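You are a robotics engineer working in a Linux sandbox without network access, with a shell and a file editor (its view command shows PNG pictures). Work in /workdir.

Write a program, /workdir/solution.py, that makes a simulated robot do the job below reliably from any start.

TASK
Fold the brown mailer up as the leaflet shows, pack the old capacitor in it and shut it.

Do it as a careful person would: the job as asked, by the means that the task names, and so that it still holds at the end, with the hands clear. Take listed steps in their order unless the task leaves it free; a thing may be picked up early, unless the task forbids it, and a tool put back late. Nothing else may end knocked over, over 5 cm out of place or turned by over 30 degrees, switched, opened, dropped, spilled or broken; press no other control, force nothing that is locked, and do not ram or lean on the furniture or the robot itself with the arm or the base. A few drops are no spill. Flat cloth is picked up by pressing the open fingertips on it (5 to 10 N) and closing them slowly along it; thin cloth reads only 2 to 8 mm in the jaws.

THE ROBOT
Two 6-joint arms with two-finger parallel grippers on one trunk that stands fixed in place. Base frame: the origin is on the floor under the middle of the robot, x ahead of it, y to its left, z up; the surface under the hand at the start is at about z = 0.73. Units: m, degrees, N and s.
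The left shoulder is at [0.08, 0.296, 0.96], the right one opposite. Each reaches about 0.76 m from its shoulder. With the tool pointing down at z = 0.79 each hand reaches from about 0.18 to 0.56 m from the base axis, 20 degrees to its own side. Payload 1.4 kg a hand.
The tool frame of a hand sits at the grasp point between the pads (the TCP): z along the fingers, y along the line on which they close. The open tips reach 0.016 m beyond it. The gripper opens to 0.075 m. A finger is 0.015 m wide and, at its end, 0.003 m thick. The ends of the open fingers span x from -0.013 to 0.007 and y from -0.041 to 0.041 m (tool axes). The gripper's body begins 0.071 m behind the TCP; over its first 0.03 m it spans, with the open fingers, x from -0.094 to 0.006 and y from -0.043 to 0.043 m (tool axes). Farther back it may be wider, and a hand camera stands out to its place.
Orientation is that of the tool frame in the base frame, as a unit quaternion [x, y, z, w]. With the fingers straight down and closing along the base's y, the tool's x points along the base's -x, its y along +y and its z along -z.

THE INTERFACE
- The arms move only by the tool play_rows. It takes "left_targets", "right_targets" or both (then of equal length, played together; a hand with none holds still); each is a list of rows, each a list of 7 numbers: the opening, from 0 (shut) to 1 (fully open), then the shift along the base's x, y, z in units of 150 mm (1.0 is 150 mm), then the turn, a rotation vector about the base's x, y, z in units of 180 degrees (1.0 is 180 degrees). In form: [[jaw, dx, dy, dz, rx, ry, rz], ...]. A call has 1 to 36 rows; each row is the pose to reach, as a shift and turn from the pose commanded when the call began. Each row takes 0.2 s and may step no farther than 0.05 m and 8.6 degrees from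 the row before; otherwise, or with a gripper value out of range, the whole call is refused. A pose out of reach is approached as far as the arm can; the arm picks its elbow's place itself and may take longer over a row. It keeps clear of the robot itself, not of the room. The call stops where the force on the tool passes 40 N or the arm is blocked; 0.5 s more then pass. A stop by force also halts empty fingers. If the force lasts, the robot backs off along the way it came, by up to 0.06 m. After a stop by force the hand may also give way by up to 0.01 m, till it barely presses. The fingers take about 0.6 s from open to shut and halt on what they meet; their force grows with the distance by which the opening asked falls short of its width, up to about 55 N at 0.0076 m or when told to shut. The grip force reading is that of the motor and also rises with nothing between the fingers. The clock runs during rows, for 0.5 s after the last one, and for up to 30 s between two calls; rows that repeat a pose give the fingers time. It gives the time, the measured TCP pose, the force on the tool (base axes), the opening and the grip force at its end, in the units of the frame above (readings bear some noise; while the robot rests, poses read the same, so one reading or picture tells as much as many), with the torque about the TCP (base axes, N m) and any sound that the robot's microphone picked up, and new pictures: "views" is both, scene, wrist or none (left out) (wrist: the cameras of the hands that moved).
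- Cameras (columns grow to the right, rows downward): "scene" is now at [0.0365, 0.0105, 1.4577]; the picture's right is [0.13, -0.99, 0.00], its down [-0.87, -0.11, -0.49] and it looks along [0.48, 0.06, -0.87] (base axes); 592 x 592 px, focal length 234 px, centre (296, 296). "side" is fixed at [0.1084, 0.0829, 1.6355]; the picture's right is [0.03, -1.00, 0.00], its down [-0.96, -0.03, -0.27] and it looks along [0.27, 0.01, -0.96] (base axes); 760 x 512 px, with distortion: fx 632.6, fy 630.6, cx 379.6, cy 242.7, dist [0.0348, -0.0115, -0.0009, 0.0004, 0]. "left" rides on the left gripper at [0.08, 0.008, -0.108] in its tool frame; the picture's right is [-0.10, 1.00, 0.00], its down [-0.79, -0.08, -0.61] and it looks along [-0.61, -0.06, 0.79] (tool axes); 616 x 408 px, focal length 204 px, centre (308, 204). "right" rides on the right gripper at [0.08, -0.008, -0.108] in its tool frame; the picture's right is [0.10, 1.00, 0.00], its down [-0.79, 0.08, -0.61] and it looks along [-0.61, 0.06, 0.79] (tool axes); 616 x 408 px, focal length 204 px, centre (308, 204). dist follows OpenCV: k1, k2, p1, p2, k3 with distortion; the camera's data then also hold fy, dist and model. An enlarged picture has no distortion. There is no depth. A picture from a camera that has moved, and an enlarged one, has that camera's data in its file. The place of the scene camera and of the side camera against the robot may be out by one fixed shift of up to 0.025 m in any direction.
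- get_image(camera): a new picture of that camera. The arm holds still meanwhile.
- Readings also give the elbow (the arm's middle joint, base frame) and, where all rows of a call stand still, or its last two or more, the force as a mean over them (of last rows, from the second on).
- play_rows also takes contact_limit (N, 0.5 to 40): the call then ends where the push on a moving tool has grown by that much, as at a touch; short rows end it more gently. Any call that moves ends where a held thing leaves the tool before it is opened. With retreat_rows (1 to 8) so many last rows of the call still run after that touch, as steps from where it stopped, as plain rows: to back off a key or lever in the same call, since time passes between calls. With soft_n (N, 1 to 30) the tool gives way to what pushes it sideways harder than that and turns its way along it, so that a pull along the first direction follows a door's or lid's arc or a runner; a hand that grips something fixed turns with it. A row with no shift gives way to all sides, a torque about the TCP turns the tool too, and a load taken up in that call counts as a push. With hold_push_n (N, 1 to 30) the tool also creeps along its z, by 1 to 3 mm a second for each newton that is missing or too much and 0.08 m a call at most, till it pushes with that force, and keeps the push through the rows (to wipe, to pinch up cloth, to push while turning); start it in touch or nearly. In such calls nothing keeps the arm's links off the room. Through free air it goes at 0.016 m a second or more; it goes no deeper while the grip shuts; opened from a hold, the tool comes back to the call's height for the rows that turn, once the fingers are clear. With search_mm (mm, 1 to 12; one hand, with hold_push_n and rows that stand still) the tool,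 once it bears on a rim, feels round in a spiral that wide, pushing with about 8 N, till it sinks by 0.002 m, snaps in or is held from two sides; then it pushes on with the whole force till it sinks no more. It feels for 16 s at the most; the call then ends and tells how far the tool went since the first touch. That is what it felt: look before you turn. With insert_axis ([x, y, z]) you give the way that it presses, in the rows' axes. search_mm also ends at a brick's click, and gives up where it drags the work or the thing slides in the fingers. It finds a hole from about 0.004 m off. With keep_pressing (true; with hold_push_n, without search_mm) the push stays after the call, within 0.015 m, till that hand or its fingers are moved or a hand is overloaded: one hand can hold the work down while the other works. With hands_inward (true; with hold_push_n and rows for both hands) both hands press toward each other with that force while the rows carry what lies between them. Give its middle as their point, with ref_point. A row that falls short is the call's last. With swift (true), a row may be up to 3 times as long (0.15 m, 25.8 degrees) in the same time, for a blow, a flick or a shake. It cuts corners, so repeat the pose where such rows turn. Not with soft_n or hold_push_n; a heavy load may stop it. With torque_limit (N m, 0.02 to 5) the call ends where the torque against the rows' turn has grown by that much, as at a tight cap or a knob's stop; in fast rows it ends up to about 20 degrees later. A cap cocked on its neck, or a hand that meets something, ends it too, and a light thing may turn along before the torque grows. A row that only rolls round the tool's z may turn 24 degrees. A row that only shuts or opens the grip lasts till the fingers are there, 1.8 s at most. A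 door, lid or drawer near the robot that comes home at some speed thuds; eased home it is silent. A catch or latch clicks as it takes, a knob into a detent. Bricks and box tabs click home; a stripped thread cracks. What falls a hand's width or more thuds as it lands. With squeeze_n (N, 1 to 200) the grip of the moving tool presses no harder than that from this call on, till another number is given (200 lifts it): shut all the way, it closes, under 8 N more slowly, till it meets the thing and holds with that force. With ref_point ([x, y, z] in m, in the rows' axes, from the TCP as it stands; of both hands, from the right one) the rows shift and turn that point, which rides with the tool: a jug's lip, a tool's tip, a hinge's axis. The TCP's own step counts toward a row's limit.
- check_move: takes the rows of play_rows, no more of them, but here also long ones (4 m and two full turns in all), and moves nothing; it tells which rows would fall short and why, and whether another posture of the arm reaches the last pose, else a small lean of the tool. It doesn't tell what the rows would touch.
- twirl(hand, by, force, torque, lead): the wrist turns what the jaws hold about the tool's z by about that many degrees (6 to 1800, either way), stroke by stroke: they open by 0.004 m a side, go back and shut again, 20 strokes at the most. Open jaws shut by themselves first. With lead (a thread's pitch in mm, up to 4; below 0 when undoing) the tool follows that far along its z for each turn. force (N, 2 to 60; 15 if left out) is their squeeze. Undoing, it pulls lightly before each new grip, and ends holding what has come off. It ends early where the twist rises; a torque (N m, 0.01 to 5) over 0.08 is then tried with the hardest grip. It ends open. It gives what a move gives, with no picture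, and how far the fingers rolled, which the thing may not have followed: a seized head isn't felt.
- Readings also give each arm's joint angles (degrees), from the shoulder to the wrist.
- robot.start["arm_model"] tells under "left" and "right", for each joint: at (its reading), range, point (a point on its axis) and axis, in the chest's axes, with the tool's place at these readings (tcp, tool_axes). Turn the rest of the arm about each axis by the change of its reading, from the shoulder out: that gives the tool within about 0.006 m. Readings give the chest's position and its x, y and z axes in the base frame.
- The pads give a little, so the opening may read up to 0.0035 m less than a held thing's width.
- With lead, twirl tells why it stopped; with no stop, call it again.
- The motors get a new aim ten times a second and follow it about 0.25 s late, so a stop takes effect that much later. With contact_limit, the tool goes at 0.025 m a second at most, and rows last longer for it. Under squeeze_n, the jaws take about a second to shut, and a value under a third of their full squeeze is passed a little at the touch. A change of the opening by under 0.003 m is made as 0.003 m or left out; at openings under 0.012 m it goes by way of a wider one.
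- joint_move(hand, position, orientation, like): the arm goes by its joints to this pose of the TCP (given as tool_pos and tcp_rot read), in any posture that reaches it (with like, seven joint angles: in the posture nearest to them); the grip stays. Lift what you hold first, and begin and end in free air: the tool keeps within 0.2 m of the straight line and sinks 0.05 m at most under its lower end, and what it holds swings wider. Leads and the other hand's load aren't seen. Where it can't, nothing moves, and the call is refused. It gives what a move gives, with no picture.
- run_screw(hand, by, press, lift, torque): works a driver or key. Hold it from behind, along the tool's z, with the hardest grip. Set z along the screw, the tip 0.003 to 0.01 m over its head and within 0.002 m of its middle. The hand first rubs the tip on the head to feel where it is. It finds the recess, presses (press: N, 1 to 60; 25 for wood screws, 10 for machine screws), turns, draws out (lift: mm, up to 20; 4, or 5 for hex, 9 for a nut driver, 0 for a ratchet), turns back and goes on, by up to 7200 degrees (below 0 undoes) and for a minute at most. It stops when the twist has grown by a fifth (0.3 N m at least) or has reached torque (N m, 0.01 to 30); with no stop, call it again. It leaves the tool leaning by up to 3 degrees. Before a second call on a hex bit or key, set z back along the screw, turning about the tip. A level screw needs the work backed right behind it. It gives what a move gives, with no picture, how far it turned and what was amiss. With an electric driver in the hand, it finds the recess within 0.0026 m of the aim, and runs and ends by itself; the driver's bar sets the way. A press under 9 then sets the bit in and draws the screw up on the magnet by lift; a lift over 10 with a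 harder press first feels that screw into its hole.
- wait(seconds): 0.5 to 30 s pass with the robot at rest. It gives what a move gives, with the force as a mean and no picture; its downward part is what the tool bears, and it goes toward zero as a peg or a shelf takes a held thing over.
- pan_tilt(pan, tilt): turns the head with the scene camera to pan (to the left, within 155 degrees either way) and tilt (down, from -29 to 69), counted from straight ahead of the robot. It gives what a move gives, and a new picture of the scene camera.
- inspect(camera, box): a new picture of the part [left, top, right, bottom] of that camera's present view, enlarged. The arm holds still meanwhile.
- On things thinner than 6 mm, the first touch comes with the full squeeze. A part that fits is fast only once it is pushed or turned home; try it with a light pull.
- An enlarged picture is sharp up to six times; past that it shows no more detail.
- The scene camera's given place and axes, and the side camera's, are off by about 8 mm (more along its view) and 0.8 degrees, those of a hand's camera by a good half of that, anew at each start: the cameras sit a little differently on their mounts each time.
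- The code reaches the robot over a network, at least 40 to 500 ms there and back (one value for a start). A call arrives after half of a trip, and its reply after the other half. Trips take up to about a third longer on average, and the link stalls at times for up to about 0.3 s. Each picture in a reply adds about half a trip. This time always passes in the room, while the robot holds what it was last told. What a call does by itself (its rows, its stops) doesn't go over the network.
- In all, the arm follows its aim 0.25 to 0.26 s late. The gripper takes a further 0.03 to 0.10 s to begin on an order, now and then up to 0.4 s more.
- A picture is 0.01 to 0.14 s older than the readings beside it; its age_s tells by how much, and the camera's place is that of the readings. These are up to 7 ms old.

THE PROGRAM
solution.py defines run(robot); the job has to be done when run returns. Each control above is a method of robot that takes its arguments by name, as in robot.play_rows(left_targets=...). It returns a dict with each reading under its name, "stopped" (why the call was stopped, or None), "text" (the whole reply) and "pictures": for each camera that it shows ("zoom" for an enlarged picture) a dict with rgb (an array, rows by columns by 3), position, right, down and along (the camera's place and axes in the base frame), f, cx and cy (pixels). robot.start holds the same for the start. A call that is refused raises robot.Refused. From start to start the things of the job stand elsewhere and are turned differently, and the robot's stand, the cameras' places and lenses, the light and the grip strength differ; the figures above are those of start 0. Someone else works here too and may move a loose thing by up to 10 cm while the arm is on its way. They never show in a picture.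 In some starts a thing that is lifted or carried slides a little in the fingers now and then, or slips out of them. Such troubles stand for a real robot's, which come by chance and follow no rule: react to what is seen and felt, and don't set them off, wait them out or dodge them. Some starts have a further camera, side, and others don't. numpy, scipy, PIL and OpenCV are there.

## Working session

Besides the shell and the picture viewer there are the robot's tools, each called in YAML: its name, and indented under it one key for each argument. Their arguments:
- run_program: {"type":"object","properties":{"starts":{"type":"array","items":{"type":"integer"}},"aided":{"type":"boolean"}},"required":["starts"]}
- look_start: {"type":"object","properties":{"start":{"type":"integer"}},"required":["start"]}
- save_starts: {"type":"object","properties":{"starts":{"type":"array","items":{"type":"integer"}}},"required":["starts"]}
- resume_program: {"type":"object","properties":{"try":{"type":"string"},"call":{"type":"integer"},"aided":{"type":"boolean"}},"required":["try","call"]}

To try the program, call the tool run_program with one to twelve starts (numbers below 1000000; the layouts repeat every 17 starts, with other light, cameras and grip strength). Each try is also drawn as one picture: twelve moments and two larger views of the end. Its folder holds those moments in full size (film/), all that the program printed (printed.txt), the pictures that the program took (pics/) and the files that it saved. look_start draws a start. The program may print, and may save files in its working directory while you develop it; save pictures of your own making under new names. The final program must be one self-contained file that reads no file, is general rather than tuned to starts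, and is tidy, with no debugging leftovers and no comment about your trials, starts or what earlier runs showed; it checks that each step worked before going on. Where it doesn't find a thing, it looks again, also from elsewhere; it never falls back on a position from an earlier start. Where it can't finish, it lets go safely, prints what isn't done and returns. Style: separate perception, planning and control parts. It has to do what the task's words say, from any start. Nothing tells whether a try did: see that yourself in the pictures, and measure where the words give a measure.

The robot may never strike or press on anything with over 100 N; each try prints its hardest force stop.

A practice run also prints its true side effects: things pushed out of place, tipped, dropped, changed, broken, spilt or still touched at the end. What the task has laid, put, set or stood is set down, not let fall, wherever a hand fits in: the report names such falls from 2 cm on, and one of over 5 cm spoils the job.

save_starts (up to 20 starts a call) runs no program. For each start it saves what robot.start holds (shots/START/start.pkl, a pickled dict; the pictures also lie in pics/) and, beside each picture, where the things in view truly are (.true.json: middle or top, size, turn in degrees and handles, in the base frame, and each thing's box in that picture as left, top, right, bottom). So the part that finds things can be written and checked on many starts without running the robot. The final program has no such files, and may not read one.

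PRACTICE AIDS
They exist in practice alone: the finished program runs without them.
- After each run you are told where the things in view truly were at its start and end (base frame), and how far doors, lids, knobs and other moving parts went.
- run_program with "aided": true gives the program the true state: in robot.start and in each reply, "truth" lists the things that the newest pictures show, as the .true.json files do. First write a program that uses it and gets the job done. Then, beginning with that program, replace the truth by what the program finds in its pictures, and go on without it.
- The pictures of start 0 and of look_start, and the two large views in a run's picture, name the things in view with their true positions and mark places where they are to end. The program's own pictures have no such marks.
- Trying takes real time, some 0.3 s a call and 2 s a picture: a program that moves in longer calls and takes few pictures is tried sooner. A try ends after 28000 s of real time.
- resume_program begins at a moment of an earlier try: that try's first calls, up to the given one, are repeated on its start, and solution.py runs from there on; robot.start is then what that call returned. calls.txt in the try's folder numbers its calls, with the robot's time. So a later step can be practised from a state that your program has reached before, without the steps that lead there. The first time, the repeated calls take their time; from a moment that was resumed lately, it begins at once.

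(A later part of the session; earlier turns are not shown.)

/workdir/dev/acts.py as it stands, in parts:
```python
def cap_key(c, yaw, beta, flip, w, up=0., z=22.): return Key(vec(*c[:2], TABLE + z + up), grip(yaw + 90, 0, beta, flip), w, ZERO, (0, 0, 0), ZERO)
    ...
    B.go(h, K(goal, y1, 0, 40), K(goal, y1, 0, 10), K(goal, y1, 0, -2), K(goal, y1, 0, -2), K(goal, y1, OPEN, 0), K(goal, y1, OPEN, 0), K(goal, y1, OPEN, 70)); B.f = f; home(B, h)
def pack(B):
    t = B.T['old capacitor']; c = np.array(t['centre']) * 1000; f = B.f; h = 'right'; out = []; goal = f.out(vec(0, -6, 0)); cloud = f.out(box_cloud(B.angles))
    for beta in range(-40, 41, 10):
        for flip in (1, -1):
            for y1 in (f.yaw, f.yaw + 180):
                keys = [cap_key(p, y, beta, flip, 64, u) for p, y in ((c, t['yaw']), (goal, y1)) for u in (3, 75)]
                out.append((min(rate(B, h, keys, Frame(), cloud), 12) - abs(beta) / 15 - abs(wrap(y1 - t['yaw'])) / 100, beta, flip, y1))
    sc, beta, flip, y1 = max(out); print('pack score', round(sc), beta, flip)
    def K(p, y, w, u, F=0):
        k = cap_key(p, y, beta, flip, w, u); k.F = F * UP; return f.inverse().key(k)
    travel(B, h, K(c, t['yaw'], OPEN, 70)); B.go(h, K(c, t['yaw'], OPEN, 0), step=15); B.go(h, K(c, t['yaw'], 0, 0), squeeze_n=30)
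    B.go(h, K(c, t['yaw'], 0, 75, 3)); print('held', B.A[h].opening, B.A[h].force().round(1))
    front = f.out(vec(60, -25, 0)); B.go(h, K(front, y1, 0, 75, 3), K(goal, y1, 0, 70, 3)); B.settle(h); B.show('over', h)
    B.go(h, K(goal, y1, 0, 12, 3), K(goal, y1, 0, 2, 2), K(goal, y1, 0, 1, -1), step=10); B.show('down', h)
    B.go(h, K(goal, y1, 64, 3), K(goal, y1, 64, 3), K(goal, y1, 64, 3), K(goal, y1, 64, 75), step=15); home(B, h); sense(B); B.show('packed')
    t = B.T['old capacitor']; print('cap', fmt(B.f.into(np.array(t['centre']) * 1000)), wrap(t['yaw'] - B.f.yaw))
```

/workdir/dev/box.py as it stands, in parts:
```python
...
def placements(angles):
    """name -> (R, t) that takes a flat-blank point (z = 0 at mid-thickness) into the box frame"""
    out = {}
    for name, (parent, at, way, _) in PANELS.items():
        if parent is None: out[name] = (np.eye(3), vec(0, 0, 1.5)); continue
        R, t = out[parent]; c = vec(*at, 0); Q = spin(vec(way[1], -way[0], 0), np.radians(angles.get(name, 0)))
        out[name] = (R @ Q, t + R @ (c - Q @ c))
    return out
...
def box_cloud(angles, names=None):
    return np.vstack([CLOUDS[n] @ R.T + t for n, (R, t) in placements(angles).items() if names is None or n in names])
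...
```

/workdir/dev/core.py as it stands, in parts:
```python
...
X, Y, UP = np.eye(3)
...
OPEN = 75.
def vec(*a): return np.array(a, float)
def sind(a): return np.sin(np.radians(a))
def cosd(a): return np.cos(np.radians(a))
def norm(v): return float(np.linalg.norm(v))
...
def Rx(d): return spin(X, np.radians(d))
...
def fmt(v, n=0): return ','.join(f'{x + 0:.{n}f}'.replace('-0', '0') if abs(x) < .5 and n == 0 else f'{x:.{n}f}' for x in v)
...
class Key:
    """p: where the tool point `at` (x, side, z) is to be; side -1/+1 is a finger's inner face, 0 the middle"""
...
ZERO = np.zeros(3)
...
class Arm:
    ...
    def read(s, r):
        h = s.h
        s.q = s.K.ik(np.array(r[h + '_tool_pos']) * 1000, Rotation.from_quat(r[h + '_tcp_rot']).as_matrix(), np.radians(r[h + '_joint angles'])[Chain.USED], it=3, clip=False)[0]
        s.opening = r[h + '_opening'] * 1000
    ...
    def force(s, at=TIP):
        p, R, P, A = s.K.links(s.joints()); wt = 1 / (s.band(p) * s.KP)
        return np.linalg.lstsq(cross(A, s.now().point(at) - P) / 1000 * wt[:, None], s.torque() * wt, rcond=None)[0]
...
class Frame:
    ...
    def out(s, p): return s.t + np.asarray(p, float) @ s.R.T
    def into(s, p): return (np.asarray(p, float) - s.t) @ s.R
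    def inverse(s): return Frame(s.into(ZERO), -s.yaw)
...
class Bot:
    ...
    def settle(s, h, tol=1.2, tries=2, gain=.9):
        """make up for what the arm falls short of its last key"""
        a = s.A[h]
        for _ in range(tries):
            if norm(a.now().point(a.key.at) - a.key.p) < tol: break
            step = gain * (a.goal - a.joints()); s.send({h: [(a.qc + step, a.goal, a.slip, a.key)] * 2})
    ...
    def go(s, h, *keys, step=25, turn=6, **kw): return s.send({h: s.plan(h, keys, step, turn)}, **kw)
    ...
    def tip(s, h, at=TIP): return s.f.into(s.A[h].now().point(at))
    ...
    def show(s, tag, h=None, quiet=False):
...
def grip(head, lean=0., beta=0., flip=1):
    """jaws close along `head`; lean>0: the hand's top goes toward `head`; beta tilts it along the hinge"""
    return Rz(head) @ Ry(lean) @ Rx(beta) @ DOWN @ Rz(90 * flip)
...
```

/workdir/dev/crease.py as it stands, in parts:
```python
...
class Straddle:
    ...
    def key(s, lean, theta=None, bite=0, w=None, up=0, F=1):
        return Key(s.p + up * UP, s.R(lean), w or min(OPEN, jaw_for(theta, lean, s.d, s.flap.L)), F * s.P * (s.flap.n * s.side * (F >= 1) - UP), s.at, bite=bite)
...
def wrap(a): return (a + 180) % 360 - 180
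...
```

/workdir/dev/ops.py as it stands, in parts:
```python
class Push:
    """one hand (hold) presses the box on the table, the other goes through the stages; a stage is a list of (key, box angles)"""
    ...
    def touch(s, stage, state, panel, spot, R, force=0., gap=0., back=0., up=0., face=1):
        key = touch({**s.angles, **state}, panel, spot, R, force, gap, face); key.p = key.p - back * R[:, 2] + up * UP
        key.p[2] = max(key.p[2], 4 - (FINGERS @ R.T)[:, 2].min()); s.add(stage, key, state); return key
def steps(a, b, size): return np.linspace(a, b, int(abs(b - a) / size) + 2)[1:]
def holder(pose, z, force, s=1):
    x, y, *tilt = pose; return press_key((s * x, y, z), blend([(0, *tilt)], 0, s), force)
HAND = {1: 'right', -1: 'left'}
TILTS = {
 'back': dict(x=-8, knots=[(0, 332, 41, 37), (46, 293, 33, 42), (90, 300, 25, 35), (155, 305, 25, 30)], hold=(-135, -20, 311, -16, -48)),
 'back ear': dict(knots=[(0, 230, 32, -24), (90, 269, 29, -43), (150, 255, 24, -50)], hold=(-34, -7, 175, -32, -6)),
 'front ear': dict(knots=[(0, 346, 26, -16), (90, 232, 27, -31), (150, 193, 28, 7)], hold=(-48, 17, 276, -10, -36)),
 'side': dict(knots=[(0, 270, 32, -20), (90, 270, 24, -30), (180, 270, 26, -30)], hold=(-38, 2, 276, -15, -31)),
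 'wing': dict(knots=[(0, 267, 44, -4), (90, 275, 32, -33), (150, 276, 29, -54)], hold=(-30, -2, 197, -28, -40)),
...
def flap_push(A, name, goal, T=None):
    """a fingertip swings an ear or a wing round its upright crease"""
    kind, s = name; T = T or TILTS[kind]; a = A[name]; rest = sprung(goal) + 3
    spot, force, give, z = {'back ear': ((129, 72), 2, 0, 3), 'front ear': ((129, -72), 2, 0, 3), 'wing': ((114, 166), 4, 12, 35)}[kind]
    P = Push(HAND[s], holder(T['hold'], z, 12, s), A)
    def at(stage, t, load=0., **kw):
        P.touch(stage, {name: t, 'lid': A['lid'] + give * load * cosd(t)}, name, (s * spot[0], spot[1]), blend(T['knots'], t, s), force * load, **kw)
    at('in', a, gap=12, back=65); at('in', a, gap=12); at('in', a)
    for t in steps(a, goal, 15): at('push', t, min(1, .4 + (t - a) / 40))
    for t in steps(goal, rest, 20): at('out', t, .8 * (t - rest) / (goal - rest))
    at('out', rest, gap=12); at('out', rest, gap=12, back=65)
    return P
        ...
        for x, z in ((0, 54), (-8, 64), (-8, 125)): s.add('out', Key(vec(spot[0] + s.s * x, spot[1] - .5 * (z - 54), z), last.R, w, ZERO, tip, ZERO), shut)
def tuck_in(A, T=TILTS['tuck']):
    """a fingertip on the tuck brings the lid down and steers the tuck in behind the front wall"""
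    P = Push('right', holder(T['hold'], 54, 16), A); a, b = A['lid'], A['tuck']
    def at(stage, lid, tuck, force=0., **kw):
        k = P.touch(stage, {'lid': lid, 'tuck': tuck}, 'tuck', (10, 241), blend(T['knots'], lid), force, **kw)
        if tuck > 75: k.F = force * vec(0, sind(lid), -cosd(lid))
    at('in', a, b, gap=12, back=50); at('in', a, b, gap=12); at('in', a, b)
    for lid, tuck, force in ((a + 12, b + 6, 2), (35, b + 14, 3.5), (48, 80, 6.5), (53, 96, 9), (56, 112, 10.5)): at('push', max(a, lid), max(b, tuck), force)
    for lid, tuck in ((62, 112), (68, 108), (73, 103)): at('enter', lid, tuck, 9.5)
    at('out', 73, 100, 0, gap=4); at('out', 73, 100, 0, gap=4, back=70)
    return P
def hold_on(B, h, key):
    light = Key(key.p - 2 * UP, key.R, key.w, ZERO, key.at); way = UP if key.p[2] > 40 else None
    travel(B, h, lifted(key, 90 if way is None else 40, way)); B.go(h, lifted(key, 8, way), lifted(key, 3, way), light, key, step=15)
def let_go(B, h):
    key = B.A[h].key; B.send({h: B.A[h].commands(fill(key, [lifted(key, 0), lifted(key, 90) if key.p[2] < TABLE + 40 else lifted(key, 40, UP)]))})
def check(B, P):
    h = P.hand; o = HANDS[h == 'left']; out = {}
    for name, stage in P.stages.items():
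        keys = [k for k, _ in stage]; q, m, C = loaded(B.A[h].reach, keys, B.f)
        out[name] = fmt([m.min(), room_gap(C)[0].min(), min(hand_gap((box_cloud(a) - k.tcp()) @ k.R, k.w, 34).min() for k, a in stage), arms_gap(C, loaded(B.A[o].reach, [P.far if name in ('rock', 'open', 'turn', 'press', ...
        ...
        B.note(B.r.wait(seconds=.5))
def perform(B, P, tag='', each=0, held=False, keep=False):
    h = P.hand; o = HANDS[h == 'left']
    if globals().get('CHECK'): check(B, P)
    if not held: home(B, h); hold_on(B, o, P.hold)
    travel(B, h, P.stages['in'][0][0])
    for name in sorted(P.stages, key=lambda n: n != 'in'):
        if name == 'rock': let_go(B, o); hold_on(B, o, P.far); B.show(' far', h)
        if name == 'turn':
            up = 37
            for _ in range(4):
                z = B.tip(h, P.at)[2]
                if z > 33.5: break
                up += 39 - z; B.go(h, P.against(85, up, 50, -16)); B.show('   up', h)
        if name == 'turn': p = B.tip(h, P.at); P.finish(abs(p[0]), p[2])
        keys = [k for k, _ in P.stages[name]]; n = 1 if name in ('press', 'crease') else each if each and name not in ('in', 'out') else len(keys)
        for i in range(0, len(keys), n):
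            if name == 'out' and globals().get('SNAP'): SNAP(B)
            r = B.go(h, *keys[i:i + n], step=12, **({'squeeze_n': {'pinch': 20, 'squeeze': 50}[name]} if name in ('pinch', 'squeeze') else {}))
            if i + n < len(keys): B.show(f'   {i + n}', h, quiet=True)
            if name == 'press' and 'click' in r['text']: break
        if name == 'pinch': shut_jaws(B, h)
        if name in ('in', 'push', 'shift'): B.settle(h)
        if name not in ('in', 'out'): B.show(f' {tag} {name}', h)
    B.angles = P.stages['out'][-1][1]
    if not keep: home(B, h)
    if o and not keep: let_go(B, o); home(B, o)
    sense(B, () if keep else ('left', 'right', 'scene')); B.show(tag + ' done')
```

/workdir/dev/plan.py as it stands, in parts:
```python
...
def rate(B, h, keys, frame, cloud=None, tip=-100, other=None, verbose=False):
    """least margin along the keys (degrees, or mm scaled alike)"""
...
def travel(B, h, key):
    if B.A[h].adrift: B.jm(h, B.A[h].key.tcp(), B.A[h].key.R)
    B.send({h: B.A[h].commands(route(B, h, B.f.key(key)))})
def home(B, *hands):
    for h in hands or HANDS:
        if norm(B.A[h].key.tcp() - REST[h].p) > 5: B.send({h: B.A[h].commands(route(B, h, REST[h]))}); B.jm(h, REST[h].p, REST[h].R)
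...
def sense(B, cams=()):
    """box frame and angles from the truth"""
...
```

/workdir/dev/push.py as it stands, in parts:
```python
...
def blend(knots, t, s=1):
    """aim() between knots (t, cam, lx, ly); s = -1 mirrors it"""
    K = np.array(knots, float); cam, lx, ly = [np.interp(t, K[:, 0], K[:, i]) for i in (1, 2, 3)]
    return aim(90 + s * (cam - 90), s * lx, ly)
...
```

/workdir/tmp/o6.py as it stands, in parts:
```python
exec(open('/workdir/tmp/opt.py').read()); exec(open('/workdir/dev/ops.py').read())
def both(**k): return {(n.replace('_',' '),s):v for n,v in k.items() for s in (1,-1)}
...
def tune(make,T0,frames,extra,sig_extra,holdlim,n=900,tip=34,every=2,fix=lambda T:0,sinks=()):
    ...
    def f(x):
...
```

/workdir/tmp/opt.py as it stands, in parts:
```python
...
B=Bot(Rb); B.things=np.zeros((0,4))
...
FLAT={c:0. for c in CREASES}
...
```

```bash
cd /workdir
python3 - <<'E'
import re
s=open('dev/ops.py').read()
s=s.replace("'wing': ((114, 166), 4, 12, 35)}","'wing': ((111, 147), 5, 9, 35)}")
a=s.index("def tuck_in("); b=s.index("def hold_on(")
s=s[:a]+'''def tuck_in(A, T=TILTS['tuck']):
    """a fingertip on the tuck brings the lid down, bends the tuck over the front wall's edge and steers it in behind the wall"""
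    P = Push('right', holder(T['hold'], 56, 18), A); a, b = A['lid'], A['tuck']; r = 32
    def at(stage, lid, tuck, bend=0., shut=0., **kw):
        state = {'lid': lid, 'tuck': tuck}; k = P.touch(stage, state, 'tuck', (T['x'], 209.8 + r), blend(T['knots'], lid + tuck), bend / r, **kw)
        along = (shut - bend / r * (r + 105 * cosd(tuck))) / (105 * sind(tuck)); k.F = k.F + np.clip(along, -.3 * bend / r, .4 * bend / r) * placements({**A, **state})['tuck'][0][:, 1]
    at('in', a, b, gap=12, back=45); at('in', a, b, gap=12); at('in', a, b)
    for lid in steps(a, 84, 15): u = min(1, (lid - a) / 25); at('push', lid, b + 9 * u, 105 * u, 360 * u)
    for lid, tuck, bend, shut in ((84, 52, 260, 340), (83, 64, 340, 330), (79, 77, 340, 300), (72, 89, 340, 240), (64, 98, 340, 170), (58, 106, 340, 120), (58, 112, 340, 120)): at('bend', lid, max(tuck, b + 9), bend, shut)
    for lid, tuck, bend, shut in ((62, 111, 330, 160), (66, 109, 320, 200), (70, 106, 300, 240)): at('enter', lid, tuck, bend, shut)
    at('out', 70, 101, 100, 100); at('out', 70, 101, gap=8); at('out', 70, 101, gap=8, back=60)
    return P
def track(B, h, keys, gain=.7, most=25, tag=None):
    """go through the keys one by one, making up for what the fingertip lags"""
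    extra = ZERO
    for k in keys:
        B.go(h, Key(k.p + extra, k.R, k.w, k.F, k.at, k.M), step=12); lag = k.p - B.tip(h, k.at)
        if tag: B.show(f'   lag {fmt(lag)} x {fmt(extra)}')
        extra = extra + gain * lag; extra *= min(1, most / max(norm(extra), 1e-6))
'''+s[b:]
s=s.replace("""        for i in range(0, len(keys), n):
            if name == 'out'""","""        if name in tracked: track(B, h, keys, tag=each); keys = []
        for i in range(0, len(keys), n):
            if name == 'out'""").replace("held=False, keep=False):","held=False, keep=False, tracked=()):")
s=s.replace("if name in ('in', 'push', 'shift'): B.settle(h)","if name in ('in', 'push', 'shift') and name not in tracked: B.settle(h)")
s=re.sub(r" 'tuck': dict\(.*\n"," 'tuck': dict(x=-40, knots=[(30, 270, 25, 0), (120, 267, 25, -30), (175, 250, 25, -35)], hold=(-91, -27, 270, -35, -20))}\n",s)
s=s.replace("P = Push(HAND[s], holder(T['hold'], z, 12, s), A)","P = Push(HAND[s], holder(T['hold'], z, 14, s), A)")
open('dev/ops.py','w').write(s)
s=open('dev/acts.py').read()
a=s.index("def pack(B)")
s=s[:a]+'''def pack(B):
    t = B.T['old capacitor']; c = np.array(t['centre']) * 1000; f = B.f; h = 'right'; out = []; cloud = f.out(box_cloud(B.angles))
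    def inside(turn, beta, flip, w, up, F=0):
        R = Rx(9) @ grip(turn + 90, 0, beta, flip); return Key(vec(0, -2, 29) + up * (Rx(9) @ UP), R, w, F * UP, (0, 0, 0), ZERO)
    for beta in range(-40, 41, 10):
        for flip in (1, -1):
            for turn in (0, 180):
                keys = [cap_key(c, t['yaw'], beta, flip, 64, u) for u in (0, 75)] + [f.key(inside(turn, beta, flip, 62, u)) for u in (0, 70)]
                out.append((min(rate(B, h, keys, Frame(), cloud), 12) - abs(beta) / 15 - abs(wrap(f.yaw + turn - t['yaw'])) / 100, beta, flip, turn))
    sc, beta, flip, turn = max(out); print('pack score', round(sc), beta, flip)
    def K(w, u, F=0):
        k = cap_key(c, t['yaw'], beta, flip, w, u); k.F = F * UP; return f.inverse().key(k)
    I = lambda *a: inside(turn, beta, flip, *a)
    travel(B, h, K(OPEN, 70)); B.go(h, K(OPEN, 0), step=15); B.go(h, K(0, 0), squeeze_n=30)
    B.go(h, K(0, 75, 3)); print('held', B.A[h].opening, B.A[h].force().round(1))
    near = I(0, 70, 3); near.p = near.p + vec(60, -25, 0); B.go(h, near, I(0, 65, 3)); B.settle(h); B.show('over', h)
    B.go(h, I(0, 12, 3), I(0, 2, 2), I(0, -1, -1), step=10); B.show('down', h)
    B.go(h, I(62, 0), I(62, 0), I(62, 0), I(62, 75), step=15); home(B, h); sense(B); B.show('packed')
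    t = B.T['old capacitor']; print('cap', fmt(B.f.into(np.array(t['centre']) * 1000)), wrap(t['yaw'] - B.f.yaw))
'''
open('dev/acts.py','w').write(s)
E
cat >> tmp/o6.py <<'E'
A4={**FLAT,'front':90,'back':90,'tuck':29,**both(outer=90,top=90,inner=90,back_ear=90,front_ear=90)}
P2=[Frame([x,y,730],-90) for x,y in ((405,-15),(430,15))]
if sys.argv[1]=='wing': tune(lambda T:flap_push({**A4,('wing',-1):85},('wing',1),152,T),TILTS['wing'],P2,[],[],((-35,30),(-16,6)),tip=30,sinks=[('push',('wing',1),6)],n=1500)
if sys.argv[1]=='tuck': tune(lambda T:tuck_in({**A4,**both(wing=88)},T),TILTS['tuck'],P2,['x'],[10],((-91,-91),(-35,-10)),tip=26,sinks=[('push','tuck',7),('bend','tuck',5),('enter','tuck',5)],fix=lambda T:max(0,T['x']+35)/5+max(0,-55-T['x']),n=1500)
E
time (python3 tmp/o6.py wing > tmp/l1 2>&1 & python3 tmp/o6.py tuck > tmp/l2 2>&1; wait); tail -n 2 tmp/l1 tmp/l2;  grep -n " 76[3-6]\." runs/067_start12/calls.txt
```

```text
==> tmp/l1 <==
start 2.0
7.5 {'knots': [(0, 230, 53, -1), (90, 301, 35, -33), (150, 269, 44, -47)], 'hold': (-30, -5, 195, -25, -35)} {'hjoint': 23, 'htable': 59, 'hbody': 33, 'hbox': 16, 'joint': 14, 'table': 66, 'body': 36, 'box': 12, 'other': 18, 'sink': 12}

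==> tmp/l2 <==
start -20.8
4.5 {'x': -35, 'knots': [(30, 258, 39, -9), (120, 242, 19, -11), (175, 206, 13, -32)], 'hold': (-91, -18, 259, -49, -10)} {'hjoint': 19, 'htable': 79, 'hbody': 34, 'hbox': 15, 'joint': 9, 'table': 94, 'body': 10, 'box': 8, 'other': 21, 'sink': 11}
358:358 764.2 s wait
359:359 764.6 s get_image
360:360 765.0 s get_image
361:361 765.5 s get_image
362:362 765.9 s inspect
real	0m23.045s
user	0m37.378s
sys	0m0.859s
```

```bash
cd /workdir && wc -l dev/*.py && cat mk.sh
```

```text
   32 dev/acts.py
   63 dev/base.py
   96 dev/box.py
  215 dev/core.py
  102 dev/crease.py
   27 dev/curl0.py
   28 dev/curl1.py
   23 dev/dbg.py
   19 dev/e1.py
   10 dev/e2.py
   22 dev/e3.py
   19 dev/e4.py
   13 dev/e5.py
   15 dev/e6.py
   29 dev/e7.py
   18 dev/e8.py
   32 dev/e9.py
   52 dev/flat.py
   38 dev/kin.py
  108 dev/mot.py
  169 dev/ops.py
   91 dev/plan.py
   28 dev/push.py
   15 dev/setup12.py
 1264 total
#!/bin/bash
cd /workdir; for f in "$@"; do cat dev/$f.py; done > solution.py
```

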